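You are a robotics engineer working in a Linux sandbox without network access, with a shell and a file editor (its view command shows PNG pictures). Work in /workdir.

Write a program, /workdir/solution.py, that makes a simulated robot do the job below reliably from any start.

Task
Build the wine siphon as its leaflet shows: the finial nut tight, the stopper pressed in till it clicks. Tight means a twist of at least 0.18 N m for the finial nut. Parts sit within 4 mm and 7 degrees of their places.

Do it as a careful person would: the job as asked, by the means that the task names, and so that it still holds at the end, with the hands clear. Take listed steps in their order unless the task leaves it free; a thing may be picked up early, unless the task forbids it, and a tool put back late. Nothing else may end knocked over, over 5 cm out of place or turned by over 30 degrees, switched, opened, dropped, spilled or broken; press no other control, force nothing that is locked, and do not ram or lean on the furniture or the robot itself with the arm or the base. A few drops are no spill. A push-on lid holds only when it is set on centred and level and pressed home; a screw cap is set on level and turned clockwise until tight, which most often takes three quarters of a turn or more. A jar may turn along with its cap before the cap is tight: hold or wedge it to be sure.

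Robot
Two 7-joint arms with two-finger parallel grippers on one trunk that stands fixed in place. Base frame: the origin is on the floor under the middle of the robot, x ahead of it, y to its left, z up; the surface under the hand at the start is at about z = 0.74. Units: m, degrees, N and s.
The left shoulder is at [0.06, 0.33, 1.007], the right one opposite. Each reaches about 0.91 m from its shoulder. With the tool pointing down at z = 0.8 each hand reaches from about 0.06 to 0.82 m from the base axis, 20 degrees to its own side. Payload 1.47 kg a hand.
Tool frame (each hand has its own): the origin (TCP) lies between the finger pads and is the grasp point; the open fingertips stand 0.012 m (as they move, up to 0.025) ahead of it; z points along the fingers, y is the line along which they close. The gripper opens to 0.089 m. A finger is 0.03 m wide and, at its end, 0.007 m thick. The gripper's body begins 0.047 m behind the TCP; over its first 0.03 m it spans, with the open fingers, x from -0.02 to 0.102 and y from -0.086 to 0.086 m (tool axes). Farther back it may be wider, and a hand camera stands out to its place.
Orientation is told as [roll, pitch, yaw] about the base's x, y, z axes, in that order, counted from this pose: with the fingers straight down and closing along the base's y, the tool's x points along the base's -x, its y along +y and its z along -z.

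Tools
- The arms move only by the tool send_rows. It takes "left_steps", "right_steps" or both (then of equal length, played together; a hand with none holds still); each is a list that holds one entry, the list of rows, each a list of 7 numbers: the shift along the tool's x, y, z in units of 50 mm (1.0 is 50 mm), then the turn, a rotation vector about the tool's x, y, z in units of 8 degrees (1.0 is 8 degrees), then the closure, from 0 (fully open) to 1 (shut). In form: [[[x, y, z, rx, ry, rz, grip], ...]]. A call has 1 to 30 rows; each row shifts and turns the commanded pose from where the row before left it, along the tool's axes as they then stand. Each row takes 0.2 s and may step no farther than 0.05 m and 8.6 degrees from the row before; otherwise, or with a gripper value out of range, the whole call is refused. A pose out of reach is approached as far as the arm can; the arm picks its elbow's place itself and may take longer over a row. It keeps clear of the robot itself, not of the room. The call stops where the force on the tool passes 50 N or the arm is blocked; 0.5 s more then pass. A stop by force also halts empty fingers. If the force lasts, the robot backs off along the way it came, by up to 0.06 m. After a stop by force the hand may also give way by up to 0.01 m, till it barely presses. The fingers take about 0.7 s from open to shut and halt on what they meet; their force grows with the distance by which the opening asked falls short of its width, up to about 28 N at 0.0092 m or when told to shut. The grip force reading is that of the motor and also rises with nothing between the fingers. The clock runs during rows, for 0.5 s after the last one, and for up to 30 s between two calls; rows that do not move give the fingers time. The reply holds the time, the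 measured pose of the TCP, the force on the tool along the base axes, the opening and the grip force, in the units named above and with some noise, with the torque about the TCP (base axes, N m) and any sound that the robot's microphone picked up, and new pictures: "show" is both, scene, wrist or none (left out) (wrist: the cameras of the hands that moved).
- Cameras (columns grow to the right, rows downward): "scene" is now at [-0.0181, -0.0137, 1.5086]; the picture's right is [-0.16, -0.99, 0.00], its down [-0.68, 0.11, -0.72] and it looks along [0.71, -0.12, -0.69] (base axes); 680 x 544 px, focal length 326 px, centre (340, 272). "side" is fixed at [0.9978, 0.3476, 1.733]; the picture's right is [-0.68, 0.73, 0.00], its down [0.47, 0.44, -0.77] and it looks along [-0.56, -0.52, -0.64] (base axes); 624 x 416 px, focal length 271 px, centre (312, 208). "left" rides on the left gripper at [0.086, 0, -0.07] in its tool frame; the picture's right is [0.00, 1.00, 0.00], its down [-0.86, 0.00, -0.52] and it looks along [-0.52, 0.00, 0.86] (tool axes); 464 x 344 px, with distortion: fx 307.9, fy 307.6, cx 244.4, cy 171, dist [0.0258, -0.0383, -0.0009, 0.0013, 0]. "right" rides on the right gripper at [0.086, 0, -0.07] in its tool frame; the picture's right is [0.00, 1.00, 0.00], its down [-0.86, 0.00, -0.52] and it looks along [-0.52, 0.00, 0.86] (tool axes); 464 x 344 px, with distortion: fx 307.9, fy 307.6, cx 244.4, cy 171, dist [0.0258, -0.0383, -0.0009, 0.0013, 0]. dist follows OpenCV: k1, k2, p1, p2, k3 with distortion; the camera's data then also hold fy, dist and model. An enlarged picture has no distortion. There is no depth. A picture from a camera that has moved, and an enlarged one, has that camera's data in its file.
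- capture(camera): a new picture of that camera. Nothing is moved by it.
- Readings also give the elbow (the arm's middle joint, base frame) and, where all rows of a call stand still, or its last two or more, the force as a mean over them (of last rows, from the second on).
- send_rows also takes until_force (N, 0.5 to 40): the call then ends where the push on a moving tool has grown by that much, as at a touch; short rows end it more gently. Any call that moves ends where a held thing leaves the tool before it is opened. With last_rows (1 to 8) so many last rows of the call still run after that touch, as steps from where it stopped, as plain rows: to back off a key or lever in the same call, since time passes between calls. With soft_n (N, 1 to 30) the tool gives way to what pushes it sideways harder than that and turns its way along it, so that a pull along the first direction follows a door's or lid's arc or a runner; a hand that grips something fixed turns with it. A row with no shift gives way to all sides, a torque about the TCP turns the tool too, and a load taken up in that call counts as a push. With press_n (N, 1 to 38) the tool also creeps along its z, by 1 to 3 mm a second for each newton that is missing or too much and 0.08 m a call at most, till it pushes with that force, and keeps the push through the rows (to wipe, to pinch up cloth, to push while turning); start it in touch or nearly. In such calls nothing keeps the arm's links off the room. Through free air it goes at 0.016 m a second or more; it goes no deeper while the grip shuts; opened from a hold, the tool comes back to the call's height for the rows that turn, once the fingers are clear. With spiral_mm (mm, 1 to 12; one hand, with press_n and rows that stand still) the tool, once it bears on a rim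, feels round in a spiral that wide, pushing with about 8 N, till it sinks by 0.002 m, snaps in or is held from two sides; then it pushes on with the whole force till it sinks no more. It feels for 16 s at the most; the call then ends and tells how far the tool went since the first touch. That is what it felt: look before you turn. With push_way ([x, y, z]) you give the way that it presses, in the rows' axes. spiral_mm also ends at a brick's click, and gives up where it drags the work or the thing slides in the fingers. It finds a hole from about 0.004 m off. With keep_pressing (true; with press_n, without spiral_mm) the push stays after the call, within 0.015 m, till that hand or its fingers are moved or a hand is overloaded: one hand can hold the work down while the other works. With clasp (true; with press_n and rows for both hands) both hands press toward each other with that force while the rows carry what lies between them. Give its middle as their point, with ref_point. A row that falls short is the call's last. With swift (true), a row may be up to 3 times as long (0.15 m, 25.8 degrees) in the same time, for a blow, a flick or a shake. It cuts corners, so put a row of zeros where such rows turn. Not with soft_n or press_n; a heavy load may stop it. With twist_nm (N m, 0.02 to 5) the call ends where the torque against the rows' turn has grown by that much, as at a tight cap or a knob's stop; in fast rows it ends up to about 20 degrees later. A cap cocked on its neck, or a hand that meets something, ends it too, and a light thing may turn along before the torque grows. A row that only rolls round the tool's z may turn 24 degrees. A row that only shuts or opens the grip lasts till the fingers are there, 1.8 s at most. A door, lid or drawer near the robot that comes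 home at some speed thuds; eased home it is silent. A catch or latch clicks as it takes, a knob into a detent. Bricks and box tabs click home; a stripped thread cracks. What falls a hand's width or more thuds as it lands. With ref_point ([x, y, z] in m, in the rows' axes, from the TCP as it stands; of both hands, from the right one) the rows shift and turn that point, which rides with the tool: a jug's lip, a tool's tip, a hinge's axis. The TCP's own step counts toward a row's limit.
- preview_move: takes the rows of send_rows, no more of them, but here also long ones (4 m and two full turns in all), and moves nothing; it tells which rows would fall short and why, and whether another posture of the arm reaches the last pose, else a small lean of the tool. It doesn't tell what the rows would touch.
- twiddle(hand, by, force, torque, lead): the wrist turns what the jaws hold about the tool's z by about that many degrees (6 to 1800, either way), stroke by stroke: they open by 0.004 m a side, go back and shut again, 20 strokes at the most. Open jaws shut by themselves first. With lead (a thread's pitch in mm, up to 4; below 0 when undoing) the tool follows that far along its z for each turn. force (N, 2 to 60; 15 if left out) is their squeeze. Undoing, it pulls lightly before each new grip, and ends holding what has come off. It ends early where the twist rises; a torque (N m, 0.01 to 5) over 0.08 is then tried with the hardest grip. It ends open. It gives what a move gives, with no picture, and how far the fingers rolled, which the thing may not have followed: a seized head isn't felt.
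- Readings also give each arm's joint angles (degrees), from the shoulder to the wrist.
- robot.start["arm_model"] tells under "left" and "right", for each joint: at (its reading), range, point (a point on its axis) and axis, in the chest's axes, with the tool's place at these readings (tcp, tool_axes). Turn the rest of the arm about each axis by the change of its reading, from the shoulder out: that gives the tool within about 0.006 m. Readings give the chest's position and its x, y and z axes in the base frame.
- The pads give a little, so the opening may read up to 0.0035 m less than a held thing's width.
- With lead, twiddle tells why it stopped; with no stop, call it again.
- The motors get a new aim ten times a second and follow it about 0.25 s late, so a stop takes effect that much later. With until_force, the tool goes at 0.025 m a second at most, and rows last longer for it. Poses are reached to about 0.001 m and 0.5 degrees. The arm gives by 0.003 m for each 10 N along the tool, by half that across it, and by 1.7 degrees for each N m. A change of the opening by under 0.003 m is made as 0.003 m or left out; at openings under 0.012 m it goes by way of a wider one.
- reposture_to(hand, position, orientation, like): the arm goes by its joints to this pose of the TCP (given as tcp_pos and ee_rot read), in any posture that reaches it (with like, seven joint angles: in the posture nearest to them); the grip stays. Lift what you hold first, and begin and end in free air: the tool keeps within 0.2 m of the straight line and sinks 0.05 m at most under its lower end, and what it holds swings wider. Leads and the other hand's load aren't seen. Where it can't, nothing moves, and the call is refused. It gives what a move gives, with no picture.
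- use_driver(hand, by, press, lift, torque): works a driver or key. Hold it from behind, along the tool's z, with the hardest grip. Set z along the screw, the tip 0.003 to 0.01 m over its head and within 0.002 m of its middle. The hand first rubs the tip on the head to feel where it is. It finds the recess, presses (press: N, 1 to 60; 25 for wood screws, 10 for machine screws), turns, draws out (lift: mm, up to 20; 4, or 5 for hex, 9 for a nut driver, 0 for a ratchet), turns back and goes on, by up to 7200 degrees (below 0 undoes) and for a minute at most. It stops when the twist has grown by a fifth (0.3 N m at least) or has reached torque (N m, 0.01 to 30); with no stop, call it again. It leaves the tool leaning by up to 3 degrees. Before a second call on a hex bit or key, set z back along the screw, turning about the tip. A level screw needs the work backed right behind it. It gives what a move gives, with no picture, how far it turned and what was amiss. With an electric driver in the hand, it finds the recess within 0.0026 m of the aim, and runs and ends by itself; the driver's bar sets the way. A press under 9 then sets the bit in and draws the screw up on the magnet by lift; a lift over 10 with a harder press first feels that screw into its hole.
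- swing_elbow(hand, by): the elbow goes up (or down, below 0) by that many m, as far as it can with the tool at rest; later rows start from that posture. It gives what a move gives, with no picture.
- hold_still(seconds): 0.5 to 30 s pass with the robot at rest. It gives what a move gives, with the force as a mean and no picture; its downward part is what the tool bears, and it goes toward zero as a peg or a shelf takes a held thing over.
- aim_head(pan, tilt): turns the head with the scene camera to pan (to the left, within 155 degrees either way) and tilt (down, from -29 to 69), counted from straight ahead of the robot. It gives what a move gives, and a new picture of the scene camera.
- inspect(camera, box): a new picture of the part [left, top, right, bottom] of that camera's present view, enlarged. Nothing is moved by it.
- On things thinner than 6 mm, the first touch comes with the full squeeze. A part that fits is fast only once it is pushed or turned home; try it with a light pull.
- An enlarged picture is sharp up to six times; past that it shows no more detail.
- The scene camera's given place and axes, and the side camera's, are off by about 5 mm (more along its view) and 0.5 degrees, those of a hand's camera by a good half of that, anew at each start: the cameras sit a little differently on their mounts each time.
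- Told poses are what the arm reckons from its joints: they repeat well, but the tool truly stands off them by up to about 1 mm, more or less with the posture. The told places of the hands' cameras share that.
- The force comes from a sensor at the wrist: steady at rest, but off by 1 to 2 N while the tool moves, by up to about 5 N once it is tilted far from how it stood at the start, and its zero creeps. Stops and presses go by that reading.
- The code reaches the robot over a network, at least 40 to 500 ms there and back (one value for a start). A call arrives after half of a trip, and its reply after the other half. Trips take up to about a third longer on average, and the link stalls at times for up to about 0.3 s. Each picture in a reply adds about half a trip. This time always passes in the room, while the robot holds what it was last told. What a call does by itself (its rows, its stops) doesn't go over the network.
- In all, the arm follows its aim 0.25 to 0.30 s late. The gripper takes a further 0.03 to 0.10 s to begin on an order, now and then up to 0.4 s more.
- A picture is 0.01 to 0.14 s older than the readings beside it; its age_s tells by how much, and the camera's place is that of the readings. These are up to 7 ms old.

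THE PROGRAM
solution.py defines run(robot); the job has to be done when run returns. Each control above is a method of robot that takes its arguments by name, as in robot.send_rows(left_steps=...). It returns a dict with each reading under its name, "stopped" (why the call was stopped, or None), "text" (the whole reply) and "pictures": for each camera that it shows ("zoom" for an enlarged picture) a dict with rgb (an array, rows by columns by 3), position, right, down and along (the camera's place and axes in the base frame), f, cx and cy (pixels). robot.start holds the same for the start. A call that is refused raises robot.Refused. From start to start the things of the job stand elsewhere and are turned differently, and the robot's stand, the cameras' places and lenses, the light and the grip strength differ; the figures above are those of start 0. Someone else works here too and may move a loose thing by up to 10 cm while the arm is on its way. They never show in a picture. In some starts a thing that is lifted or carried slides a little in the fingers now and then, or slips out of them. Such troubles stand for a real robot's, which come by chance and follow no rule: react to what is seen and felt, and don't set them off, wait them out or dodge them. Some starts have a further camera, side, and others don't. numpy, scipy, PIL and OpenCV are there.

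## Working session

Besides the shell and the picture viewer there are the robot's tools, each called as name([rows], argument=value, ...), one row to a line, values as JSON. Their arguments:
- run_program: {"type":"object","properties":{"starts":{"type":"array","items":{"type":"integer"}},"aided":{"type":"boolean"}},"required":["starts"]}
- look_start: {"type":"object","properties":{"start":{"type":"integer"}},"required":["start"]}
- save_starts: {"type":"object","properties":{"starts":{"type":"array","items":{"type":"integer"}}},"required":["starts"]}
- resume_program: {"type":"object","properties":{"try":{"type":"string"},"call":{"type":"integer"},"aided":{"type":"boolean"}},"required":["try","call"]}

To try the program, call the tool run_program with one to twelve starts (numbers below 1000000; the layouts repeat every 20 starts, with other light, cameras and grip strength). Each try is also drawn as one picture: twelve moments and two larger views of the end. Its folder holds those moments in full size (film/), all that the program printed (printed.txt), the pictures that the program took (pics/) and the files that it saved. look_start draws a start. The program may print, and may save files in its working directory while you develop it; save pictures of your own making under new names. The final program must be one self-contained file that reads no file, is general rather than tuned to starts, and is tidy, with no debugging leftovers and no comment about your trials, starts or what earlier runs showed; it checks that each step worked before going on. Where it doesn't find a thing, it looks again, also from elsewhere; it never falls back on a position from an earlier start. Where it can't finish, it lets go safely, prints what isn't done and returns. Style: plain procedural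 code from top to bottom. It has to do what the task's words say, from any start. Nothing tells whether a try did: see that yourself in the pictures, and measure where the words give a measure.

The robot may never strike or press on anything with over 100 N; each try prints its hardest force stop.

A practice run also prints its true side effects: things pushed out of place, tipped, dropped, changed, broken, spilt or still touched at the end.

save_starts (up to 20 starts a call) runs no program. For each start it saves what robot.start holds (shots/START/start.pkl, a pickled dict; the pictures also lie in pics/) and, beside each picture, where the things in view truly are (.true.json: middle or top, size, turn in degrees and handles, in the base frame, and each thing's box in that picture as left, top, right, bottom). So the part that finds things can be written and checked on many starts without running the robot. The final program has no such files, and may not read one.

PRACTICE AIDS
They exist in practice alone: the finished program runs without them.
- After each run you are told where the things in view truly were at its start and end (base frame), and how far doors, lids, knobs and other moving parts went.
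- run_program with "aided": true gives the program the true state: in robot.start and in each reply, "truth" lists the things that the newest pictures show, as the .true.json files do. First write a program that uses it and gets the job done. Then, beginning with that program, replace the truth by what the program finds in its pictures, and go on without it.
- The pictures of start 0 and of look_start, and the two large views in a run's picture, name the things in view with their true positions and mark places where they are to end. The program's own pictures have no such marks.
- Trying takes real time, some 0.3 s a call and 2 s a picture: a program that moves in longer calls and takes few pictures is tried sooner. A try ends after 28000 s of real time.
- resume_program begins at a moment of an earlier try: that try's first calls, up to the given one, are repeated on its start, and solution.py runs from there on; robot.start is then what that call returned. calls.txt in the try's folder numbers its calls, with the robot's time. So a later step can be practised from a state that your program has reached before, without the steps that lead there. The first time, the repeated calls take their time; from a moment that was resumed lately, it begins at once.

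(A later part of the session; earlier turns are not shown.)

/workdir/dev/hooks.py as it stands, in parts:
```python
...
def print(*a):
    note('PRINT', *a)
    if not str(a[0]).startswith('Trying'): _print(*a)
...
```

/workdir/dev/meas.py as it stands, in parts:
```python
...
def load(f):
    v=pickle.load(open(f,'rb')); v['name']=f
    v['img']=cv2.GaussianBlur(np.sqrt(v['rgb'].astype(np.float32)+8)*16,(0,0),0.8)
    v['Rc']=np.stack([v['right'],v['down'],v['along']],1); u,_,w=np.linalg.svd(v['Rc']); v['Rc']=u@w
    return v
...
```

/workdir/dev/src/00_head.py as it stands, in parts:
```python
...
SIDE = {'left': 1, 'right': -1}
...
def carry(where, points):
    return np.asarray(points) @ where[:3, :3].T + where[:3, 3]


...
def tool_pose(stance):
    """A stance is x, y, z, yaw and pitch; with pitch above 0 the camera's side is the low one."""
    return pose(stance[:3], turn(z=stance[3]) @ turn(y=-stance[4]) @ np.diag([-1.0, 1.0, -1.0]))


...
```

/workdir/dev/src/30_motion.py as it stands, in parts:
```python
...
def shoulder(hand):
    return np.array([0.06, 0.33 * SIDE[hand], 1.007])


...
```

```bash
cd /workdir/dev; cat src/50_steps.py | tail -n +420; cat hooks.py; cat t_plan.py; cat top.py
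```

```text
    set_grip(hand, GRIPS['stopper'][4] / 1000)
    return clicked()


# ---------------------------------------------------------------- the steps of the leaflet

def in_seat(name):
    where, seat = PLACES[name], seat_of(name)
    off = (where[:3, 3] - seat[:3, 3]) * 1000
    return (np.linalg.norm(off[:2]) < 3.6 and -10 < off[2] < SEATS[name][3] + 1
            and angle_between(where[:3, 2], seat[:3, 2]) < MAY_LEAN.get(name, 4.5)
            and abs(wrap(facing(where) - facing(seat), PERIODS.get(name, 1))) < 6)


def shows_at_seat(name, hand, sunk=0.0):
    """Measures a part that should rest in its seat, from a second side if it seems not to. Tells whether it shows."""
    expected = pose([0, 0, -sunk]) @ seat_of(name) @ DROOPS.get(name, pose())
    keyed, loose = 3 * (name in PERIODS), 2 * (name in DROOPS)
    views = [look(hand)]
    while True:
        PLACES[name] = expected
        near, share = refit(name, views, (1, 1, 0.2 + loose / 3, 0.7 + loose, 0.7 + loose, keyed))
        far, far_share = refit(name, views, (2, 2, 5, 5, 5, keyed))
        PLACES[name] = far if far_share > share + 0.06 else near
        note('sits', name, round(max(share, far_share), 2), ((PLACES[name] - expected)[:3, 3] * 1000).round(1), round(angle_between(PLACES[name][:3, 2], [0, 0, 1]), 1), in_seat(name))
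        if in_seat(name) and share > 0.48:
            PLACES[name] = near
            return True
        if len(views) > 1:
            return max(share, far_share) > 0.45
        sides = [raised(ARMS[hand]['stance'], 0.02) + [0, 0, 0, by, 0] for by in (40, -40, 20, -20)]
        travel(hand, min(sides, key=lambda stance: max(0.7, strain(hand, stance))))
        views.append(look(hand))


def back_to_origin(name, hand):
    """Counts a part as being where it was taken from. That is checked before it is taken again."""
    _, PLACES[name], from_holder = ARMS[hand]['origin']
    RIDERS['holder'] += [name] * from_holder


def clear_hand(hand):
    """Puts back what the hand still holds. An empty hand is opened and lifted clear."""
    arm = ARMS[hand]
    name = arm['holds']
    if name and holding(hand, name):
        grasp, where, from_holder = arm['origin']
        set_down(hand, grasp, where, 0.052 * from_holder)
    else:
        arm['holds'] = None
        set_grip(hand, min(WIDEST, max(reading(hand, 'finger_gap') + 0.015, 0.04)))
        move(hand, vantage(hand, arm['stance'], 0.06), pace=0.01)
        if not name or (np.linalg.norm(arm['stance'][:2] - seat_of(name)[:2, 3]) < 0.05 and shows_at_seat(name, hand)):
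            return
    back_to_origin(name, hand)


def stand_up(name):
    """One try at standing a lying part on the table. Tells whether it stands."""
    if not upright(PLACES[name]):
        relay(name)
    return upright(PLACES[name])


def add_part(name):
    """One try at a step of the leaflet. Tells whether the part is fast in its place afterwards."""
    if in_seat(name) and name not in ('nut', 'stopper'):
        return True
    plan = choose(name, seat_of(name))
    if not plan:
        relay(name)
        return False
    hand, grasp, release, spot = plan
    if not take(name, hand, grasp, spot):
        return False
    if not in_seat(name):
        insert(hand, name, release)
        PLACES[name] = measured_pose(hand) @ ARMS[hand]['held']
        STATE.update(turns=0, heard='')
    fast = screw(hand) if name == 'nut' else press(hand) if name == 'stopper' else True
    let_go(hand)
    if not shows_at_seat(name, hand, THREAD * (name == 'nut' and fast)):
        back_to_origin(name, hand)
        return False
    if name == 'stopper' and in_seat(name) and not fast:
        fast = press_with_tips(hand) and shows_at_seat(name, hand)
    return fast and in_seat(name)


def persist(step, name):
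    """Tries a step until it has worked, clearing the hand after each mishap. Tells whether it has."""
    STATE['failed'], mishap = [], False
    for _ in range(9):
        try:
            if mishap:
                clear_hand(STATE['plan'][0])
            mishap = False
            if step(name):
                return True
        except Trouble as trouble:
            print(f'Trying again, as {trouble}.')
            note('TROUBLE', name, trouble)
            STATE['failed'].append(STATE['plan'])
            mishap = True
    return False


def build():
    survey()
    persist(stand_up, 'nut')
    for name in SEATS:
        if not persist(add_part, name):
            raise Trouble(f'the {name} could not be set in its place')
        RIDERS['foot'].append(name)
        if name == 'nut':
            PLACES.update({part: seat_of(part) for part in DROOPS})


def run(robot):
    STATE.update(robot=robot, reply=robot.start, plan=('right', 0), heard='', turns=0)
    for hand in SIDE:
        ARMS[hand] = dict(grip=0.0, mount=pose(), holds=None)
        adopt_measured(hand)
    try:
        build()
    except Trouble as trouble:
        print(f'Giving up, as {trouble}.')
    for hand in sorted(SIDE, key=lambda hand: hand != STATE['plan'][0]):
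        for _ in range(3):
            try:
                if ARMS[hand]['holds']:
                    clear_hand(hand)
                park(hand)
                break
            except Trouble as trouble:
                print(f'While clearing the {hand} hand, {trouble}.')
    missing = [name for name in SEATS if name not in RIDERS['foot']]
    print('Not done: ' + ', '.join(missing) + '.' if missing else 'The siphon is built.')


# ================================================================ development hooks
import time as _time, traceback as _tb, pickle as _pk
np.set_printoptions(suppress=True, linewidth=250)
_LOG = open('log.txt', 'w'); _N = dict(look=0, t0=_time.time())
_NAMES={'copper drip dish':'dish','stoneware tasting cup':'cup','square iron post':'post','ring arm':'arm','iron vine leaf':'leaf','cork ring':'cork','siphon flask':'flask','ice tube':'tube','finial nut':'nut','tube stopper':'stopper','parts holder':'holder','siphon foot':'foot'}
_TRUTH = {}; _T = {}
def _mid(name, where):
    v = SHAPES[name][1].reshape(-1, 3); return carry(where, (v.min(0) + v.max(0)) / 2)
def note(*a):
    _LOG.write(f"{STATE['reply']['time']:6.1f} L{_N['look']} " + ' '.join(map(str, a)) + '\n'); _LOG.flush()
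    if a[0] == 'TROUBLE':
        _N['tr'] = _N.get('tr', 0) + 1
        if _N['tr'] > 3: raise RuntimeError('too many troubles')
def _take_truth(r):
    for t in r.get('truth') or []:
        if t['name'] in _NAMES: _TRUTH[_NAMES[t['name']]] = t
class _Robot:
    def __init__(self, robot): self._r = robot; self.start = robot.start; self.Refused = robot.Refused
    def __getattr__(self, k):
        def f(**kw):
            if STATE['reply']['time'] > 1500: raise RuntimeError('too long')
            t0 = _time.time(); r = getattr(self._r, k)(**kw); _take_truth(r); _T[k] = _T.get(k, 0) + _time.time() - t0
            if r.get('stopped') and 'as much as was asked' not in r['stopped']: note('STOP', k, r['stopped'])
            if r.get('heard'): note('HEARD', r['heard'])
            for key in r:
                if 'out of reach' in key: note('REACH', key)
            return r
        return f
_look, _refit, _run = look, refit, run
_print = print
def print(*a):
    note('PRINT', *a)
    if not str(a[0]).startswith('Trying'): _print(*a)
def look(hand):
    v = _look(hand); _N['look'] += 1; v['n'] = _N['look']; v['draw'] = cv2.resize(v['rgb'], None, fx=1.5, fy=1.5, interpolation=cv2.INTER_CUBIC)
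    cv2.putText(v['draw'], f"L{v['n']} {hand[0]}", (4, 22), 0, 0.7, (255, 255, 0), 2); cv2.imwrite(f"v{v['n']:03d}.jpg", v['draw'][..., ::-1])
    _pk.dump(dict(view={k: v[k] for k in ('camera', 'f', 'centre', 'rgb', 'tool', 'fingers')}, places=dict(PLACES), riders={k: list(x) for k, x in RIDERS.items()}, truth=dict(_TRUTH), hand=hand, holds=ARMS[hand]['holds'], gap=float(reading(hand, 'finger_gap'))), open(f"v{v['n']:03d}.pkl", 'wb'))
    return v
def refit(name, views, *a, **k):
    where, share = _refit(name, views, *a, **k); v = views[-1]
    if name in _TRUTH and STATE['robot'].start.get('truth'): note('      true err', name, ((_mid(name, where) - _TRUTH[name]['centre']) * 1000).round(1), 'tilt', round(angle_between(where[:3, 2], [0, 0, 1]), 1), _TRUTH[name]['tilt'])
    try:
        px, n, _ = expected_edges(v, placed(SHAPES[name], where), pose(where[:3, 3]), [m[1] for m in scenery(name)], True)
        m, s, _ = edge_misses(v, px, n, 2)
        for p, mm, ss in zip(px, m, s):
            x, y = np.round((p + 0.5) * 1.5 - 0.5).astype(int); cv2.circle(v['draw'], (int(x), int(y)), 1, (0, 255, 0) if abs(mm) < 1 and ss > 3 else (255, 0, 255), -1)
        cv2.imwrite(f"v{v['n']:03d}.jpg", v['draw'][..., ::-1])
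    except Exception: pass
    return where, share
def run(robot):
    try: _run(_Robot(robot))
    except Exception: note(_tb.format_exc()); print('CRASH', _tb.format_exc()[-80:])
    note('END real', round(_time.time() - _N['t0']), {k: round(v) for k, v in _T.items()}, 'cpu', round(_time.process_time()))
_survey = survey
def survey():
    _survey(); _pk.dump((dict(PLACES), STATE['foreign'], STATE['free'], STATE['wood']), open('world2.pkl', 'wb'))
exec(open('/workdir/dev/common.py').read())
def note(*a): pass
def park(h): ARMS[h]['stance']=lookout(h,0.33,0.42*SIDE[h],TABLE+0.32)
def in_reach(h,s): return True
out=[]
def take(name,hand,g,spot): out.append(f'[{name} {hand[0]}{g[4]:.0f}:{g[3]:.0f}'); return True
def set_down(hand,r,goal): PLACES[cur]=goal; out.append(f'>{r[3]:.0f},{r[4]:.0f}@{goal[0,3]:.2f},{goal[1,3]:.2f}]')
def travel(*a): pass
def look(h): pass
def still_there(*a): pass
for f in sorted(sum((glob.glob(f'/workdir/runs/{a}*/world2.pkl') for a in sys.argv[1:]),[])):
    fresh(); P,STATE['foreign'],STATE['free'],STATE['wood']=pickle.load(open(f,'rb')); PLACES.update(P); STATE['failed']=[]
    for h in SIDE: ARMS[h].update(holds=None,grip=0); park(h)
    out.clear(); t=time.time(); cur='nut'
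    try:
        for _ in range(3): stand_up('nut')
    except Trouble as e: out.append('NUTUP-FAIL')
    for cur in SEATS:
        try:
            for _ in range(3):
                plan=choose(cur,seat_of(cur))
                if plan: break
                relay(cur)
            hand,g,r,spot=plan; out.append(f'{cur} {hand[0]}{g[4]:.0f}')
        except Trouble as e: out.append(cur+' FAIL')
        PLACES[cur]=seat_of(cur); RIDERS['foot'].append(cur)
    print(f.split('/')[-2][-3:],' '.join(out),round(time.time()-t),flush=True)
import glob,pickle,sys,numpy as np
for d in sorted(sum((glob.glob(f'/workdir/runs/{a}*') for a in sys.argv[1:]),[])):
    last={}; out=[]
    for f in sorted(glob.glob(d+'/v*.pkl'))[35:]:
        p=pickle.load(open(f,'rb')); t=p['truth']; c=np.array(t['foot']['centre'])+[0,.04,0]; row=[]
        for k in ('cork','flask','tube','stopper'):
            e=(np.array(t[k]['centre'])-c)*1000
            if abs(e[:2]).max()<15 and k!=p['holds']:
                s=f"{k[0]}{e[0]:.0f},{e[1]:.0f}t{t[k]['tilt']}"
                if last.get(k)!=s: row.append(s); last[k]=s
        if row: out.append(f"L{f[-6:-4]}{'' if not p['holds'] else '*'} "+' '.join(row))
    print(d[-3:],' | '.join(out).replace('-0','0'))
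```

```bash
cd /workdir/dev; cat src/20_vision.py src/25_find.py
```

```text
# ---------------------------------------------------------------- measuring in pictures

def softened(rgb):
    return cv2.GaussianBlur(np.sqrt(rgb.astype(np.float32) + 8) * 16, (0, 0), 0.9)


def edge_field(image):
    """For each pixel the doubled direction across an edge, at length 1 on a clear one."""
    gx, gy = (cv2.Sobel(image, cv2.CV_32F, *order, scale=1 / 8) for order in ((1, 0), (0, 1)))
    field = np.dstack([(gx * gx - gy * gy).sum(axis=2), 2 * (gx * gy).sum(axis=2)])
    return field / (cv2.dilate(np.linalg.norm(field, axis=2), np.ones((5, 5))) + 12)[..., None]


def view_of(picture, hand, tool, gap):
    camera = pose(picture['position'], np.column_stack([picture['right'], picture['down'], picture['along']]))
    image = softened(picture['rgb'])
    return dict(camera=camera @ ARMS[hand]['mount'], f=picture['f'], image=image, field=edge_field(image),
                centre=np.array([picture['cx'], picture['cy']]) - 0.5, rgb=picture['rgb'], hand=hand, tool=tool,
                fingers=carry(tool, finger_mesh(gap)[1]))


def project(view, points):
    inside = (np.asarray(points) - view['camera'][:3, 3]) @ view['camera'][:3, :3]
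    return inside[..., :2] / np.maximum(inside[..., 2:], 1e-3) * view['f'] + view['centre']


def in_frame(view, pixels):
    return np.all((pixels > 4) & (pixels < np.array(view['rgb'].shape[1::-1]) - 5), axis=-1)


def read_off(image, pixels):
    return cv2.remap(image, pixels.astype(np.float32), None, cv2.INTER_LINEAR)


def hidden(points, faces, eye):
    a, b, c = (faces[:, k] - eye for k in range(3))
    normals = np.cross(b - a, c - a)
    depths = (normals * a).sum(axis=1)
    front = depths < -1e-14
    a, b, c, rays = a[front], b[front], c[front], points - eye
    inside = (rays @ np.cross(a, b).T <= 0) & (rays @ np.cross(b, c).T <= 0) & (rays @ np.cross(c, a).T <= 0)
    return (inside & (depths[front] > rays @ normals[front].T * 0.995)).any(axis=1)


def outline_points(mesh, eye, spacing, others, creases=True):
    """Points on the edges of a mesh that show from eye, and the edges' directions there."""
    edges, faces = mesh
    towards = eye - (edges[:, 0] + edges[:, 1]) / 2
    first, second = ((towards * edges[:, k]).sum(axis=1) > 0 for k in (2, 3))
    sharp = creases & ((edges[:, 2] * edges[:, 3]).sum(axis=1) < 0.8)
    edges = edges[(first != second) | (sharp & first & second)]
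    lengths = np.linalg.norm(edges[:, 1] - edges[:, 0], axis=1)
    ends = np.cumsum(lengths)
    spacing = max(spacing, ends[-1] / 600)
    wanted = np.arange(spacing / 2, ends[-1], spacing)
    which = np.searchsorted(ends, wanted)
    directions = (edges[which, 1] - edges[which, 0]) / lengths[which, None]
    points = edges[which, 1] - directions * (ends[which] - wanted)[:, None]
    shown = ~hidden(points, np.concatenate([faces, *others]), eye)
    return points[shown], directions[shown]


def expected_edges(view, mesh, frame, others, creases):
    """Where a mesh's edges fall in a view, their normals, and how they shift as the frame moves or grows."""
    eye = view['camera'][:3, 3]
    spacing = 3 * np.linalg.norm(frame[:3, 3] - eye) / view['f']
    points, directions = outline_points(mesh, eye, spacing, [*others, view['fingers']], creases)
    kept = in_frame(view, project(view, points))
    points, directions = points[kept], directions[kept]
    pixels = project(view, points)
    normals = (project(view, points + 1e-4 * directions) - pixels) @ [[0, 1], [-1, 0]]
    normals /= np.linalg.norm(normals, axis=1, keepdims=True) + 1e-12
    motions = [axis / 1000 for axis in frame[:3, :3].T]
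    motions += [np.cross(axis, points - frame[:3, 3]) * math.radians(1) for axis in frame[:3, :3].T]
    motions += [(points - frame[:3, 3]) / 100]
    shifts = np.stack([(project(view, points + 0.01 * m) - pixels) * 100 for m in motions])
    return pixels, normals, shifts


def doubled(normals):
    return np.stack([normals[:, 0] ** 2 - normals[:, 1] ** 2, 2 * normals[:, 0] * normals[:, 1]], axis=1)


def best_offset(sights, spread):
    """A coarse search within the spread for the offset that lays most edges on edges."""
    parents = np.zeros((1, 6))
    for blur, scale, count in ((2.5, 1, 1200), (1.3, 0.22, 800), (1.0, 0.07, 300)):
        trials = parents[RANDOM.integers(len(parents), size=count)] + RANDOM.normal(size=(count, 6)) * scale
        trials[:len(parents)] = parents
        score, used = 0, 0
        for view, (pixels, normals, shifts) in sights:
            some = slice(None, None, 1 + len(pixels) // 120)
            moved = pixels[some] + np.tensordot(trials * spread, shifts[:6, some], 1)
            field = cv2.GaussianBlur(view['field'], (0, 0), blur) * (0.6 + 0.6 * blur)
            score = score + (read_off(field, moved) * doubled(normals[some])).sum(axis=(1, 2))
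            used += len(pixels[some])
        score = score / used - 0.004 * (trials ** 2 * (spread > 0)).sum(axis=1)
        parents = trials[np.argsort(-score)[:12]]
    return parents[0] * spread


def edge_misses(view, pixels, normals, reach):
    """How far along each normal the nearest clear edge lies, how strong it is, and how much it brightens."""
    steps = np.arange(-reach - 2, reach + 2.1, 0.5)
    line = pixels[:, None] + steps[:, None] * normals[:, None]
    aside = (normals @ [[0, 1], [-1, 0]])[:, None]
    profile = sum(read_off(view['image'], line + k * aside) for k in (-1.5, 0, 1.5)) / 3
    slope = np.linalg.norm(profile[:, 4:] - profile[:, :-4], axis=2) / 2
    before, here, after = slope[:, :-2], slope[:, 1:-1], slope[:, 2:]
    merit = np.sqrt(here) * np.exp(-(steps[3:-3] / reach) ** 2) * ((here >= before) & (here > after))
    at = np.arange(len(pixels)), merit.argmax(axis=1)
    between = 0.25 * (before[at] - after[at]) / np.minimum(before[at] - 2 * here[at] + after[at], -1e-6)
    behind, ahead = (profile[at[0], at[1] + k].sum(axis=1) for k in (0, 6))
    return (steps[3:-3][at[1]] + np.clip(between, -0.5, 0.5), here[at] * (merit[at] > 0),
            (ahead - behind) / (ahead + behind + 1))


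def fit(views, mesh, guess, spread, others=(), frame=None, creases=True, size=0.015):
    """The pose near guess at which the mesh's edges lie on those in the views, and the share that do.

    spread is how far it may be off: three shifts (mm) and three turns (degrees) in the frame's axes.
    The mesh's size may be off by the share size, and bright areas may bleed into dark ones.
    """
    spread = np.array([*spread, size * 100], float)
    frame = pose(guess[:3, 3]) if frame is None else frame
    offset, where, share = np.zeros(7), guess, 0.0
    for reach in (None, 3.5, 2.5, 2):
        middle = pose(carry(frame, offset[:3] / 1000), frame[:3, :3])
        there = placed(mesh, where)
        there[0][:, :2] += (there[0][:, :2] - middle[:3, 3]) * offset[6] / 100
        there[1][:] += (there[1] - middle[:3, 3]) * offset[6] / 100
        sights = [(view, expected_edges(view, there, middle, others, creases)) for view in views]
        sights = [sight for sight in sights if len(sight[1][0]) >= 12]
        if not sights:
            return guess, 0.0
        if reach is None:
            offset[:6] = best_offset(sights, spread[:6])
        else:
            rows, misses, weights, clear = [], [], [], []
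            for view, (pixels, normals, shifts) in sights:
                miss, strength, rise = edge_misses(view, pixels, normals, reach)
                rows.append(np.column_stack([(shifts * normals).sum(axis=2).T * spread, 0.5 * rise]))
                misses.append(miss + 0.7 * rise)
                weights.append(strength ** 2 / (strength ** 2 + 16) * min(1, 60 / len(miss)))
                agrees = read_off(view['field'], (pixels + miss[:, None] * normals)[None])[0] * doubled(normals)
                clear.append(np.clip(agrees.sum(axis=1) * 2, 0, 1))
            rows, misses, weights = np.vstack(rows), np.concatenate(misses), np.concatenate(weights)
            step, pull = np.zeros(8), np.r_[offset / np.maximum(spread, 1e-9), 0]
            for _ in range(6):
                trust = 2 * weights / (1 + ((misses - rows @ step) / (0.3 * reach)) ** 2)
                step = np.linalg.solve(rows.T * trust @ rows + np.eye(8), rows.T @ (trust * misses) - pull)
            share = float(np.mean(np.concatenate(clear) * np.exp(-((misses - rows @ step) / 1.6) ** 2)))
            offset = offset + step[:7] * spread
        where = frame @ pose(offset[:3] / 1000, turn(*offset[3:6])) @ np.linalg.inv(frame) @ guess
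    return where, share


def shift_camera(hand, views, by):
    ARMS[hand]['mount'] = ARMS[hand]['mount'] @ by
    for view in views:
        view['camera'] = view['camera'] @ by


def calibrate(hand, views):
    """Corrects the told place of a hand's camera by where its open fingers show in the views."""
    seen = [dict(view, camera=np.linalg.inv(view['tool']) @ view['camera'], fingers=np.zeros((0, 3, 3)))
            for view in views]
    camera = seen[0]['camera']
    fits = [fit(seen, finger_mesh(WIDEST, False), pose(camera[:3, 2] * depth), (2.5, 2.5, 4, 0.15, 0.15, 0.15),
                frame=camera, creases=False, size=0) for depth in (-0.006, 0, 0.006)]
    found, share = max(fits, key=lambda result: result[1])
    if share > 0.45:
        shift_camera(hand, views, np.linalg.inv(camera) @ np.linalg.inv(found) @ camera)
    note('mount', hand, round(share, 2), (ARMS[hand]['mount'][:3, 3] * 1000).round(1))


# ---------------------------------------------------------------- finding things on the table

CELL = 0.002
GRID = (432, 720)
CORNER = np.array([0.1, -0.8])
CELLS = np.stack(np.meshgrid(*map(np.arange, GRID), indexing='ij'), axis=2) * CELL + CORNER


def disc(radius):
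    return cv2.getStructuringElement(cv2.MORPH_ELLIPSE, (2 * radius + 1, 2 * radius + 1))


def grown(mask, radius):
    return cv2.dilate(mask.astype(np.uint8), disc(radius)) > 0


def painted(shape, triangles):
    mask = np.zeros(shape, np.uint8)
    for triangle in np.clip(triangles, -3000, 3000).round().astype(np.int32):
        cv2.fillConvexPoly(mask, triangle, 1)
    return mask


def footprint(mesh):
    """The cells under a mesh, its holes included."""
    mask = painted(GRID, ((mesh[1][..., :2] - CORNER) / CELL)[..., ::-1])
    outlines, _ = cv2.findContours(mask, cv2.RETR_EXTERNAL, cv2.CHAIN_APPROX_SIMPLE)
    return cv2.drawContours(mask, outlines, -1, 1, -1) > 0


def from_above(view, level, left_out=()):
    """The view laid flat on a level over the table, and the cells that it shows past what is left out."""
    eye, height = view['camera'][:3, 3], TABLE + level
    lens = np.array([[view['f'], 0, view['centre'][0]], [0, view['f'], view['centre'][1]], [0, 0, 1]])
    warp = lens @ view['camera'][:3, :3].T @ np.column_stack([[0, CELL, 0], [CELL, 0, 0], [*CORNER, height] - eye])
    covered = painted(view['rgb'].shape[:2], project(view, np.concatenate([view['fingers'], *left_out])))
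    clear = cv2.erode(255 - 255 * covered, disc(5), borderValue=0)
    smooth = cv2.GaussianBlur(view['image'], (0, 0), max(0.3, 0.4 * CELL * view['f'] / (eye[2] - height) - 0.5))
    image, shown = (cv2.warpPerspective(layer, warp, GRID[::-1], flags=cv2.INTER_LINEAR | cv2.WARP_INVERSE_MAP)
                    for layer in (smooth, clear))
    near = np.hypot(*(CELLS - eye[:2]).T).T < 1.7 * (eye[2] - height)
    return np.maximum(image, 1), (shown > 250) & near


def edge_map(views, level):
    total, count = np.zeros((*GRID, 2), np.float32), np.full(GRID, 0.5, np.float32)
    for view in views:
        image, shown = from_above(view, level)
        total += edge_field(image) * shown[..., None]
        count += shown
    return cv2.GaussianBlur(total / count[..., None], (0, 0), 0.7)


def tint(image):
    return np.log(image[..., ::2] / image[..., 1:2])


def wood_tint(views):
    """The tint of the table's top, as it shows around the foot."""
    plate = footprint(placed(SHAPES['foot'], PLACES['foot']))
    around = grown(plate, 25) & ~grown(plate, 10)
    flat = [from_above(view, 0) for view in views]
    return np.median(np.concatenate([tint(image[shown & around]) for image, shown in flat]), axis=0)


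def bare_wood(views):
    """The cells where some view shows the table's top: smooth, wide and of its tint."""
    bare = np.zeros(GRID, bool)
    for view in views:
        image, shown = from_above(view, 0)
        slope = sum((cv2.Sobel(image, cv2.CV_32F, *order, scale=1 / 8) ** 2).sum(axis=2) for order in ((1, 0), (0, 1)))
        calm, tints, wood = shown & (slope < 90), tint(cv2.blur(image, (3, 3))), STATE['wood']
        for _ in range(3):
            alike = calm & (np.linalg.norm(tints - wood, axis=2) < 0.05)
            wood = np.median(tints[alike], axis=0) if alike.any() else wood
        alike = cv2.morphologyEx(alike.astype(np.uint8), cv2.MORPH_OPEN, disc(1))
        _, labels, stats, _ = cv2.connectedComponentsWithStats(alike, connectivity=4)
        bare |= (labels > 0) & (stats[labels, cv2.CC_STAT_AREA] > 500)
    return bare


def proposals(views, mesh, period, region, bare=None):
    """Likely poses of a mesh that stands on the table: its outline shows, with bare wood around it."""
    points, directions = outline_points(mesh, np.array([0.001, 0.002, 5]), CELL / 2, [])
    flat = abs(directions[:, 2]) < 0.5
    level = np.median(points[flat, 2])
    kept = flat & (abs(points[:, 2] - level) < 0.0055)
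    layers = [(edge_map(views, level).view(np.complex64)[..., 0], points[kept] @ [1, 1j, 0],
               (directions[kept] @ [1, 1j, 0]) ** 2 / kept.sum(), 2)]
    if bare is not None:
        under = footprint(placed(mesh, pose([0.5, 0, 0])))
        around = grown(under, 12) & ~grown(under, 6)
        weights = 0.2 * around / around.sum() - 0.2 * under / under.sum()
        layers.append((bare.astype(np.float32), CELLS[weights != 0] @ [1, 1j] - 0.5, weights[weights != 0], 0))
    spectra = [fft.fft2(layer[0]) for layer in layers]
    best, best_yaw = np.full(GRID, -1, np.float32), np.zeros(GRID)
    for yaw in np.arange(0, math.radians(period or 1), 0.006 / abs(points[:, :2]).max()):
        product = 0
        for spectrum, (_, places, weights, spin) in zip(spectra, layers):
            template = np.zeros(GRID, np.complex64)
            at = np.round(places * np.exp(1j * yaw) / -CELL)
            np.add.at(template, (at.real.astype(int), at.imag.astype(int)), weights * np.exp(1j * spin * yaw))
            product = product + spectrum * fft.fft2(template)
        score = fft.ifft2(product).real
        best_yaw[score > best] = math.degrees(yaw)
        best = np.maximum(best, score)
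    best[~region] = -1
    found = []
    for _ in range(3):
        cell = np.unravel_index(best.argmax(), GRID)
        found.append((pose([*CELLS[cell], TABLE], turn(z=best_yaw[cell])), best[cell]))
        cv2.circle(best, (int(cell[1]), int(cell[0])), 10, -1, -1)
    return found


def best_views(views, mesh, count=4):
    """The views that show most of the mesh from nearest."""
    points = mesh[0][:, 0]
    merits = []
    for view in views:
        eye = view['camera'][:3, 3]
        shown = (in_frame(view, project(view, points)) & ~hidden(points, view['fingers'], eye)).mean()
        merits.append((shown > 0.4) * shown ** 2 / np.linalg.norm(points.mean(axis=0) - eye))
    return [views[k] for k in np.argsort(merits)[::-1][:count] if merits[k] > 0]


def colour_miss(views, name, mesh):
    """How far the colour inside the mesh's outline lies outside of what the part shows."""
    if name not in TINTS:
        return 0
    misses = []
    for view in views:
        inside, fingers = (painted(view['rgb'].shape[:2], project(view, faces)) for faces in (mesh[1], view['fingers']))
        if (inside > fingers).any():
            shade = np.median(tint(view['image'][inside > fingers]), axis=0) - STATE['wood']
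            misses.append(np.linalg.norm(shade - TINTS[name][:2]) - TINTS[name][2])
    return max(0, min(misses, default=0))


def scenery(*without):
    return [placed(SHAPES[name], where) for name, where in PLACES.items() if name not in without]


def with_riders(name):
    """The shape of a thing together with the parts that it carries."""
    return joined(SHAPES[name], *(placed(SHAPES[part], np.linalg.inv(PLACES[name]) @ PLACES[part])
                                  for part in RIDERS.get(name, ())))


def record(name, where):
    for part in RIDERS.get(name, ()):
        PLACES[part] = where @ np.linalg.inv(PLACES[name]) @ PLACES[part]
    PLACES[name] = where


def unlist(name):
    for riders in RIDERS.values():
        riders[:] = [part for part in riders if part != name]


def find(name, views, bare, region=True, least=0.3):
    """Searches the views for a thing on the table, in each way that it can rest, and records its place."""
    others = scenery(name, *RIDERS.get(name, ()))
    region = np.broadcast_to(region, GRID) & ~grown(sum(map(footprint, others), np.zeros(GRID)), 2)
    results = []
    for rest in RESTS.get(name, [pose()]):
        shape = placed(with_riders(name), rest)
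        period = PERIODS.get(name, 0) if abs(rest[2, 2]) > 0.9 else 360
        for guess, score in proposals(views, shape, period, region, bare):
            for flip in range(0, max(period, 1), 180):
                start = guess @ pose(axes=turn(z=flip))
                near = best_views(views, placed(shape, start))
                spread = (3, 3, 0, 0, 0, (period > 0) * 0.3 / abs(shape[1][..., :2]).max())
                where, share = fit(near, shape, start, spread, [mesh[1] for mesh in others])
                share -= 2 * colour_miss(near, name, placed(shape, where))
                results.append((share + score, share, where @ rest))
    _, share, where = max(results, key=lambda result: result[0])
    note('find', name, [np.round(r[:2], 2).tolist() for r in sorted(results, key=lambda r: -r[0])[:3]], where[:3, 3].round(4))
    if share > least:
        record(name, where)
        unlist(name)
    return share > least


def calibrate_depth(hand, views):
    """Slides a hand's camera along its axis until the things that it shows stand on the table."""
    views, slides = [view for view in views if view['hand'] == hand], []
    for name in ('foot', 'holder', 'cork', 'arm', 'leaf', 'dish'):
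        others = [mesh[1] for mesh in scenery(name)]
        for view in best_views(views, placed(SHAPES[name], PLACES[name])):
            where, share = fit([view], SHAPES[name], PLACES[name], (4, 4, 5, 0.3, 0.3, 1), others, size=0)
            slides += [(TABLE - where[2, 3]) / view['camera'][2, 2]] * (share > 0.5) * (2 if name == 'foot' else 1)
    shift_camera(hand, views, pose([0, 0, np.median([0, *slides])]))
    note('depth', hand, (np.sort(slides) * 1000).round(1))


# ---------------------------------------------------------------- what stands in the way

def foreign_heights(views, bare):
    """Heights for all that is no part of the siphon, and the cells free of it. Deep things rise like leaflets."""
    known = np.concatenate([mesh[1] for mesh in scenery()])
    shown, past = (np.any([from_above(view, 0, left_out)[1] for view in views], axis=0) for left_out in ((), [known]))
    front = np.median(bare.argmax(axis=0)[bare.any(axis=0)]).astype(int)
    left = GRID[1] - np.median(bare[front:front + 150, ::-1].argmax(axis=1)).astype(int)
    foreign = (~grown(bare, 1) & (past | ~shown) & ~grown(sum(map(footprint, scenery())), 4)).astype(np.uint8)
    foreign[:front], foreign[:, left:] = 0, 0
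    foreign = cv2.morphologyEx(foreign, cv2.MORPH_OPEN, disc(4))
    foreign = cv2.morphologyEx(foreign, cv2.MORPH_CLOSE, np.ones((1, 41)))
    wide = cv2.morphologyEx(foreign, cv2.MORPH_OPEN, np.ones((1, 91)))
    foreign |= np.maximum.accumulate(wide, axis=0)
    depth = np.zeros(GRID, np.float32)
    for row in range(1, GRID[0]):
        depth[row] = (depth[row - 1] + CELL) * foreign[row]
    free = grown(bare | (sum(map(footprint, scenery())) > 0), 5) & (foreign == 0)
    return np.clip(2.7 * depth, 0.055, 0.28) * foreign, free


def height_map(*without):
    """How high things stand over the table: with a narrow, a middling and a wide margin around them."""
    heights = np.zeros(GRID, np.float32)
    faces = np.concatenate([mesh[1] for mesh in scenery(*without)])
    faces = faces[np.cross(faces[:, 1] - faces[:, 0], faces[:, 2] - faces[:, 0])[:, 2] > 0]
    for face in faces[np.argsort(faces[..., 2].max(axis=1))]:
        corners = ((face[:, :2] - CORNER) / CELL)[:, ::-1].round().astype(np.int32)
        cv2.fillConvexPoly(heights, corners, face[:, 2].max() - TABLE)
    return [cv2.dilate(np.maximum(heights, STATE['foreign']), disc(radius)) for radius in (1, 4, 10)]


def cells_under(points):
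    return tuple(np.clip(((points[:, :2] - CORNER) / CELL).round().astype(int), 0, np.array(GRID) - 1).T)


def clearance(heights, points):
    return float((points[:, 2] - TABLE - heights[cells_under(points)]).min())


def box_points(spacing, *limits):
    """Points on the faces of a box, and of its mirror image across the gap. Given in mm, kept in m."""
    axes = [np.linspace(low, high, math.ceil((high - low) / spacing) + 1) for low, high in limits]
    points = np.stack(np.meshgrid(*axes), axis=3).reshape(-1, 3)
    points = points[((points == points.min(axis=0)) | (points == points.max(axis=0))).any(axis=1)]
    return np.vstack([points, points * [1, -1, 1]]) / 1000


def hand_points(gap):
    """The fingers and the rest of the hand, as points in the tool's frame."""
    tip, inside = finger_reach(gap) * 1000, gap * 500
    fingers = [box_points(5, (-15.5, 15.5), (inside, inside + 7), (tip - 40, tip)),
               box_points(5, (-8, 8), (inside + 7, inside + 14), (-40, tip - 10))]
    body = [box_points(9, (-13, 13), (inside, inside + 42), (-65, tip - 48)),
            box_points(12, (-24, 34), (0, 54), (-110, -47)), box_points(12, (34, 110), (0, 20), (-100, -56)),
            box_points(14, (-58, 40), (0, 45), (-160, -84)), box_points(18, (-50, 50), (0, 50), (-290, -160))]
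    return np.vstack(fingers), np.vstack(body)
```

```bash
cd /workdir/dev; python3 t_plan.py 018_start58; grep -E "plan|preview|TROUBLE|PRINT" ../runs/018_start58/log.txt | head -30; python3 top.py 018; ls ../runs/018_start58 | head -20; ls ../runs/018_start53 | grep -v '^v'
```

```text
  45.3 L8 plan nut right [  0.497  -0.154   0.768 -97.581   0.   ] [  0.524  -0.186   0.768 -60.      0.   ] [ 0.   0.  14.9]
 115.8 L12 plan nut right [  0.521  -0.188   0.768 -60.011   0.   ] [  0.51   -0.252   0.768 -90.      0.   ] [ 0.   0.  14.9]
 159.5 L16 plan nut right [  0.506  -0.252   0.768 -90.04    0.   ] [  0.524  -0.326   0.768 -60.      0.   ] [ 0.   0.  14.9]
 203.3 L20 plan nut right [  0.527  -0.325   0.768 -59.65    0.   ] [  0.524  -0.324   0.768 -60.      0.   ] [ 0.   0.  14.9]
 245.3 L24 plan nut right [  0.523  -0.324   0.768 -59.807   0.   ] [  0.524  -0.328   0.768 -60.      0.   ] [ 0.   0.  14.9]
 293.8 L28 plan nut right [  0.524  -0.329   0.768 -59.821   0.   ] [  0.524  -0.342   0.768 -90.      0.   ] [ 0.   0.  14.9]
 336.6 L32 plan nut right [  0.524  -0.342   0.768 -89.961   0.   ] [  0.514  -0.298   0.768 -60.      0.   ] [ 0.   0.  14.9]
 384.3 L36 plan nut right [  0.514  -0.299   0.768 -59.708   0.   ] [  0.524  -0.318   0.768 -60.      0.   ] [ 0.   0.  14.9]
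 432.6 L40 plan nut right [  0.524  -0.318   0.768 -59.786   0.   ] [  0.524  -0.324   0.768 -60.      0.   ] [ 0.   0.  14.9]
 480.1 L44 plan dish left [ 0.505 -0.021  0.767 30.     0.   ] [ 0.678  0.05   0.783 29.931  0.   ] [-2.5  0.  17.2]
 525.6 L49 plan cup left [ 0.512  0.401  0.795 45.    12.   ] [ 0.679  0.05   0.815 14.939 12.   ] [ 0.   0.  12.8]
 569.0 L54 plan post left [ 0.618  0.208  0.848 92.859 22.   ] [ 0.677 -0.039  0.859  0.02  22.   ] [ 0.   0.  11.7]
 624.5 L59 plan arm right [   0.595   -0.232    0.77  -123.907  -12.   ] [  0.682  -0.003   0.887 -89.965 -12.   ] [-6.5  0.  22.4]
 673.5 L64 plan leaf right [ 0.55   0.122  0.773 -8.012 12.   ] [ 0.683 -0.038  0.902  0.192 12.   ] [ 8.5  0.  23. ]
 712.0 L69 plan nut right [  0.525  -0.324   0.768 -59.968   0.   ] [  0.524  -0.326   0.768 -60.      0.   ] [ 0.   0.  14.9]
 752.1 L73 plan nut right [  0.525  -0.326   0.768 -59.763   0.   ] [  0.522  -0.338   0.768 -60.      0.   ] [ 0.   0.  14.9]
 790.6 L77 plan nut right [  0.522  -0.338   0.768 -59.842   0.   ] [  0.524  -0.352   0.768 -90.      0.   ] [ 0.   0.  14.9]
 829.0 L81 plan nut right [  0.524  -0.351   0.768 -89.982   0.   ] [   0.526   -0.368    0.768 -120.       0.   ] [ 0.   0.  14.9]
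 873.3 L85 plan nut right [   0.527   -0.369    0.768 -119.961    0.   ] [  0.524  -0.322   0.768 -60.      0.   ] [ 0.   0.  14.9]
 919.1 L89 plan nut right [  0.525  -0.322   0.768 -59.546   0.   ] [  0.524  -0.324   0.768 -60.      0.   ] [ 0.   0.  14.9]
 965.0 L93 plan nut right [  0.525  -0.324   0.768 -59.533   0.   ] [  0.524  -0.326   0.768 -60.      0.   ] [ 0.   0.  14.9]
1015.4 L97 plan nut right [  0.525  -0.327   0.768 -59.775   0.   ] [  0.524  -0.34    0.768 -90.      0.   ] [ 0.   0.  14.9]
1058.5 L101 plan nut right [  0.524  -0.34    0.768 -89.606   0.   ] [  0.524  -0.356   0.768 -90.      0.   ] [ 0.   0.  14.9]
1102.0 L105 PRINT Giving up, as the nut could not be set in its place.
1106.0 L105 PRINT Not done: nut, cork, flask, tube, stopper.
1106.0 L105 END real 2064 {'send_rows': 1341, 'inspect': 168, 'preview_move': 204, 'reposture_to': 3, 'hold_still': 4} cpu 236
t53 L53 c1,2t1 | L58 c1,1t1 f3,2t1 | L63 c2,2t1 t4,3t1 | L68 c3,1t1 f4,0t1 t6,2t1 s7,3t1
t54 L53 c1,1t1 | L58 f2,1t1 | L63 t3,1t1 | L68 c2,1t1 f3,0t1 t5,2t1 s5,2t1
t55 L47 c1,1t1 | L52 f1,0t1 | L57 t1,0t1 | L62 c1,0t1 f1,-1t1 t1,-2t1 s2,-1t1
t56 L51 c-1,0t1 | L56 f-1,0t1 | L61 t-2,0t1 | L66 c0,0t1 f0,-1t1 t-1,0t1 s-1,1t1
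t57 L63 c-1,1t1 | L68 c0,1t1 f0,1t1 | L73 t-1,1t1 | L78 c0,0t1 f0,0t1 s-1,1t1
t58 
t59 L51 c0,1t1 | L56 f1,0t1 | L61 t1,2t1 | L66 c1,0t1 f2,-1t1 t3,1t1 s3,2t1
t60 L47 c0,1t1 | L52 f1,1t1 | L57 t1,2t1 | L62 c1,0t1 f1,0t1 t2,1t1 s2,2t1
t65 L47 c0,0t1 | L52 f-1,1t1 | L57 c1,0t1 f0,1t1 t1,2t1 | L62 f0,0t1 t0,1t1 s0,2t1
t66 L49 c1,1t1 | L54 c1,0t1 f0,0t1 | L59 c2,1t1 f2,0t1 t3,0t1 | L64 c2,0t1 f3,-1t1 t3,-1t1 s3,-1t1
t69 L47 c1,1t1 | L52 c2,2t1 f3,2t1 | L57 t3,3t1 | L62 c2,1t1 f3,1t1 t4,2t1 s4,3t1
t70 L55 c0,1t1 | L60 f1,1t1 | L65 t2,2t1 | L70 c0,0t1 f1,-1t1 t2,0t1 s2,1t1
calls.txt
film
film.png
log.txt
pics
printed.txt
solution.py
v001.jpg
v001.pkl
v002.jpg
v002.pkl
v003.jpg
v003.pkl
v004.jpg
v004.pkl
v005.jpg
v005.pkl
v006.jpg
v006.pkl
v007.jpg
calls.txt
film
film.png
log.txt
pics
printed.txt
solution.py
world2.pklTraceback (most recent call last):
  File "/workdir/dev/t_plan.py", line 24, in <module>
    hand,g,r,spot=plan; out.append(f'{cur} {hand[0]}{g[4]:.0f}')
    ^^^^^^^^^^^^^
TypeError: cannot unpack non-iterable NoneType object
```

```bash
cd /workdir/dev; cat common.py; ls ../shots | tr '\n' ' '; cat > /tmp/r.py <<'EOF'
exec(open('/workdir/dev/common.py').read())
import json
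def stretch(hand, stance):
    tool = tool_pose(stance)
    back = shoulder(hand) - carry(tool, [0, 0, -0.247])
    along = back @ tool[:3, 2]
    return math.hypot(along, np.linalg.norm(back - along * tool[:3, 2]) - 0.076)
print(stretch('right',[0.58,0.106,0.953,-120,-12]))
for d in sorted(glob.glob('/workdir/shots/*'), key=lambda s:int(s.split('/')[-1])):
    for f in glob.glob(d+'/**/*scene*.true.json', recursive=True):
        T=json.load(open(f)); T=T if isinstance(T,list) else T.get('things',T)
        for t in T:
            if t['name']=='siphon foot':
                c=t['centre']; 
                s=[c[0],c[1]-0.0486,0.74+0.1475+0.0197+0.0149,0,0]
                print(d.split('/')[-1], np.round(c,3), t.get('turn'), [round(stretch(h,s),3) for h in SIDE])
EOF
python3 /tmp/r.py; python3 - <<'EOF'
import pickle,glob
s=pickle.load(open(glob.glob('/workdir/shots/*/start.pkl')[0],'rb'))
import pprint; pprint.pprint(s['arm_model']['right'],width=200)
EOF
```

```text
import glob,pickle,time,sys,os
def source(upto='99'):
    return ''.join(open(f).read() for f in sorted(glob.glob('/workdir/dev/src/*.py')) if os.path.basename(f)[:2]<=upto)
def note(*a): print(*a)
exec(compile(source(),'solution','exec'))
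np.set_printoptions(suppress=True,precision=2,linewidth=200)
def load_view(f):
    p=pickle.load(open(f,'rb')); T=p['tool']
    if isinstance(T,tuple): T=pose(*T)
    return view_of(p,p['hand'],T,p.get('gap',WIDEST))
def fresh():
    for h in SIDE: ARMS[h]=dict(mount=pose())
    PLACES.clear(); RIDERS['foot'].clear(); RIDERS['holder'].clear(); STATE.clear(); STATE['table']=0.74
def overlay(view,things,creases=True,others=(),scale=1):
    im=cv2.resize(view['rgb'],None,fx=scale,fy=scale,interpolation=cv2.INTER_CUBIC)
    for mesh,where in things:
        px,n,_=expected_edges(view,placed(mesh,where),pose(where[:3,3]),others,creases)
        if len(px)==0: continue
        m,s,_=edge_misses(view,px,n,2)
        for p,mm,ss in zip(px,m,s):
            x,y=np.round((p+0.5)*scale-0.5).astype(int); cv2.circle(im,(int(x),int(y)),1 if scale>1 else 0,(0,255,0) if abs(mm)<1 and ss>3 else (255,0,255),-1)
    return im
def sheet(ims,out,cols=4):
    ims=list(ims); h=max(i.shape[0] for i in ims); w=max(i.shape[1] for i in ims)
    ims=[cv2.copyMakeBorder(i,0,h-i.shape[0],0,w-i.shape[1],cv2.BORDER_CONSTANT) for i in ims]
    while len(ims)%cols: ims.append(ims[0]*0)
    cv2.imwrite(out,np.vstack([np.hstack(ims[i:i+cols]) for i in range(0,len(ims),cols)])[...,::-1])
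NAMES={'copper drip dish':'dish','stoneware tasting cup':'cup','square iron post':'post','ring arm':'arm','iron vine leaf':'leaf','cork ring':'cork','siphon flask':'flask','ice tube':'tube','finial nut':'nut','tube stopper':'stopper','parts holder':'holder','siphon foot':'foot'}
def mid(name,where):
    v=SHAPES[name][1].reshape(-1,3); return carry(where,(v.min(0)+v.max(0))/2)
def load_look(f):
    p=pickle.load(open(f,'rb')); v=p['view']; v['image']=softened(v['rgb']); v['field']=edge_field(v['image'])
    PLACES.clear(); PLACES.update(p['places']); RIDERS.update(p['riders']); return v,p
0 1 10 11 12 13 14 15 16 17 18 19 2 3 4 5 6 7 8 9 0.5822851639261073
0 [ 0.63 -0.09  0.77] None [0.681, 0.55]
1 [0.53 0.01 0.77] None [0.546, 0.504]
2 [ 0.53 -0.09  0.77] None [0.61, 0.461]
3 [ 0.53 -0.14  0.77] None [0.645, 0.445]
4 [ 0.53 -0.09  0.77] None [0.61, 0.461]
5 [ 0.68 -0.09  0.77] None [0.72, 0.595]
7 [0.48 0.06 0.77] None [0.479, 0.493]
8 [ 0.58 -0.09  0.77] None [0.645, 0.505]
9 [ 0.63 -0.04  0.77] None [0.652, 0.567]
10 [ 0.48 -0.09  0.77] None [0.577, 0.418]
11 [ 0.53 -0.09  0.77] None [0.61, 0.461]
12 [0.58 0.01 0.77] None [0.584, 0.545]
13 [ 0.63 -0.04  0.77] None [0.652, 0.567]
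14 [0.58 0.06 0.77] None [0.558, 0.57]
15 [0.53 0.06 0.77] None [0.518, 0.53]
16 [ 0.48 -0.04  0.77] None [0.542, 0.439]
17 [ 0.58 -0.09  0.77] None [0.645, 0.505]
18 [0.68 0.01 0.77] None [0.665, 0.63]
19 [0.53 0.01 0.77] None [0.546, 0.504]
{'at': [104.05, -31.36, -85.47, 105.14, -31.88, 79.31, -154.07],
 'axis': [[0.0, 0.0, 1.0], [-0.9701, -0.2428, 0.0], [0.1264, -0.5049, 0.8539], [-0.2833, 0.8065, 0.5189], [0.8846, 0.4287, -0.1834], [-0.4362, 0.8999, -0.0005], [0.0021, 0.0005, -1.0]],
 'point': [[0.06, -0.33, 0.0], [0.06, -0.33, 0.0], [0.097, -0.4779, 0.2502], [0.1469, -0.4618, 0.2523], [0.4786, -0.3465, 0.2542], [0.4786, -0.3465, 0.2542], [0.5472, -0.3133, 0.1574]],
 'range': [[-175.0, 175.0], [-116.0, 118.0], [-175.0, 175.0], [-3.0, 181.0], [-175.0, 175.0], [-95.0, 178.0], [-175.0, 175.0]],
 'slides': [False, False, False, False, False, False, False],
 'tcp': [0.5475, -0.3132, 0.0076],
 'tool_axes': [[-1.0, 0.0011, -0.0021], [0.0011, 1.0, 0.0005], [0.0021, 0.0005, -1.0]]}
```

```bash
cd /workdir/dev; grep -nE "TROUBLE|plan cork|gripped cork|REACH|STOP" ../runs/018_start54/log.txt | cut -c1-260; grep -n "" ../runs/018_start54/calls.txt | sed -n 1,3p | cut -c1-300; ls ../runs/018_start54 | grep -v '^v'
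```

```text
216: 484.1 L41 STOP twiddle the twist at the wrist rose to the torque asked for
223: 500.8 L42 plan cork right [   0.634   -0.363    0.774 -120.     -12.   ] [   0.581    0.106    0.895 -119.654  -12.   ] [-8.5  0.  18.9]
230: 515.5 L44 gripped cork 0.06 [0.8 0.1 1.  0.1 0.1] [ 114.  -74. -103.  103.  -70.   64.  -29.] [ 0.22 -0.57  1.08]
231: 522.0 L44 REACH right hand out of reach, approached as far as the arm can
232: 526.8 L44 REACH right hand out of reach, approached as far as the arm can
234: 528.9 L44 TROUBLE cork the right hand falls short of [   0.581    0.106    0.953 -119.654  -12.   ]
238: 546.5 L45 plan cork right [  0.63   -0.365   0.774 -60.    -12.   ] [   0.58     0.106    0.895 -104.654  -12.   ] [-8.5  0.  18.9]
245: 566.1 L47 gripped cork 0.06 [-2.2 -0.3  0.8 -0.1  0. ] [121. -84. -95.  90. -72.  85. -91.] [ 0.25 -0.55  1.03]
246: 573.5 L47 REACH right hand out of reach, approached as far as the arm can
247: 578.3 L47 REACH right hand out of reach, approached as far as the arm can
249: 580.3 L47 TROUBLE cork the right hand falls short of [   0.58     0.107    0.954 -104.654  -12.   ]
250: 584.9 L47 STOP send_rows stopped in row 13 (right hand): the held thing left the tool; the commanded pose is now the measured one
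253: 587.9 L47 TROUBLE cork the right hand was stopped: stopped in row 13 (right hand): the held thing left the tool; the commanded pose is now the measured one
254: 592.2 L47 plan cork right [   0.637   -0.371    0.774 -195.     -12.   ] [   0.582    0.105    0.895 -134.654  -12.   ] [-8.5  0.  18.9]
258: 598.5 L48 plan cork right [   0.627   -0.313    0.776 -165.     -22.   ] [   0.58     0.104    0.897 -119.654  -22.   ] [-10.    0.   19.4]
265: 614.5 L50 gripped cork 0.06 [ 0.  -0.4  1.   0.  -0. ] [ 111.  -73. -103.  118.  -94.   52.   37.] [ 0.21 -0.58  1.08]
1:1 2.8 s send_rows
2:2 4.6 s send_rows
3:3 8.0 s send_rows
calls.txt
film
film.png
log.txt
pics
printed.txt
solution.py
world2.pkl
```

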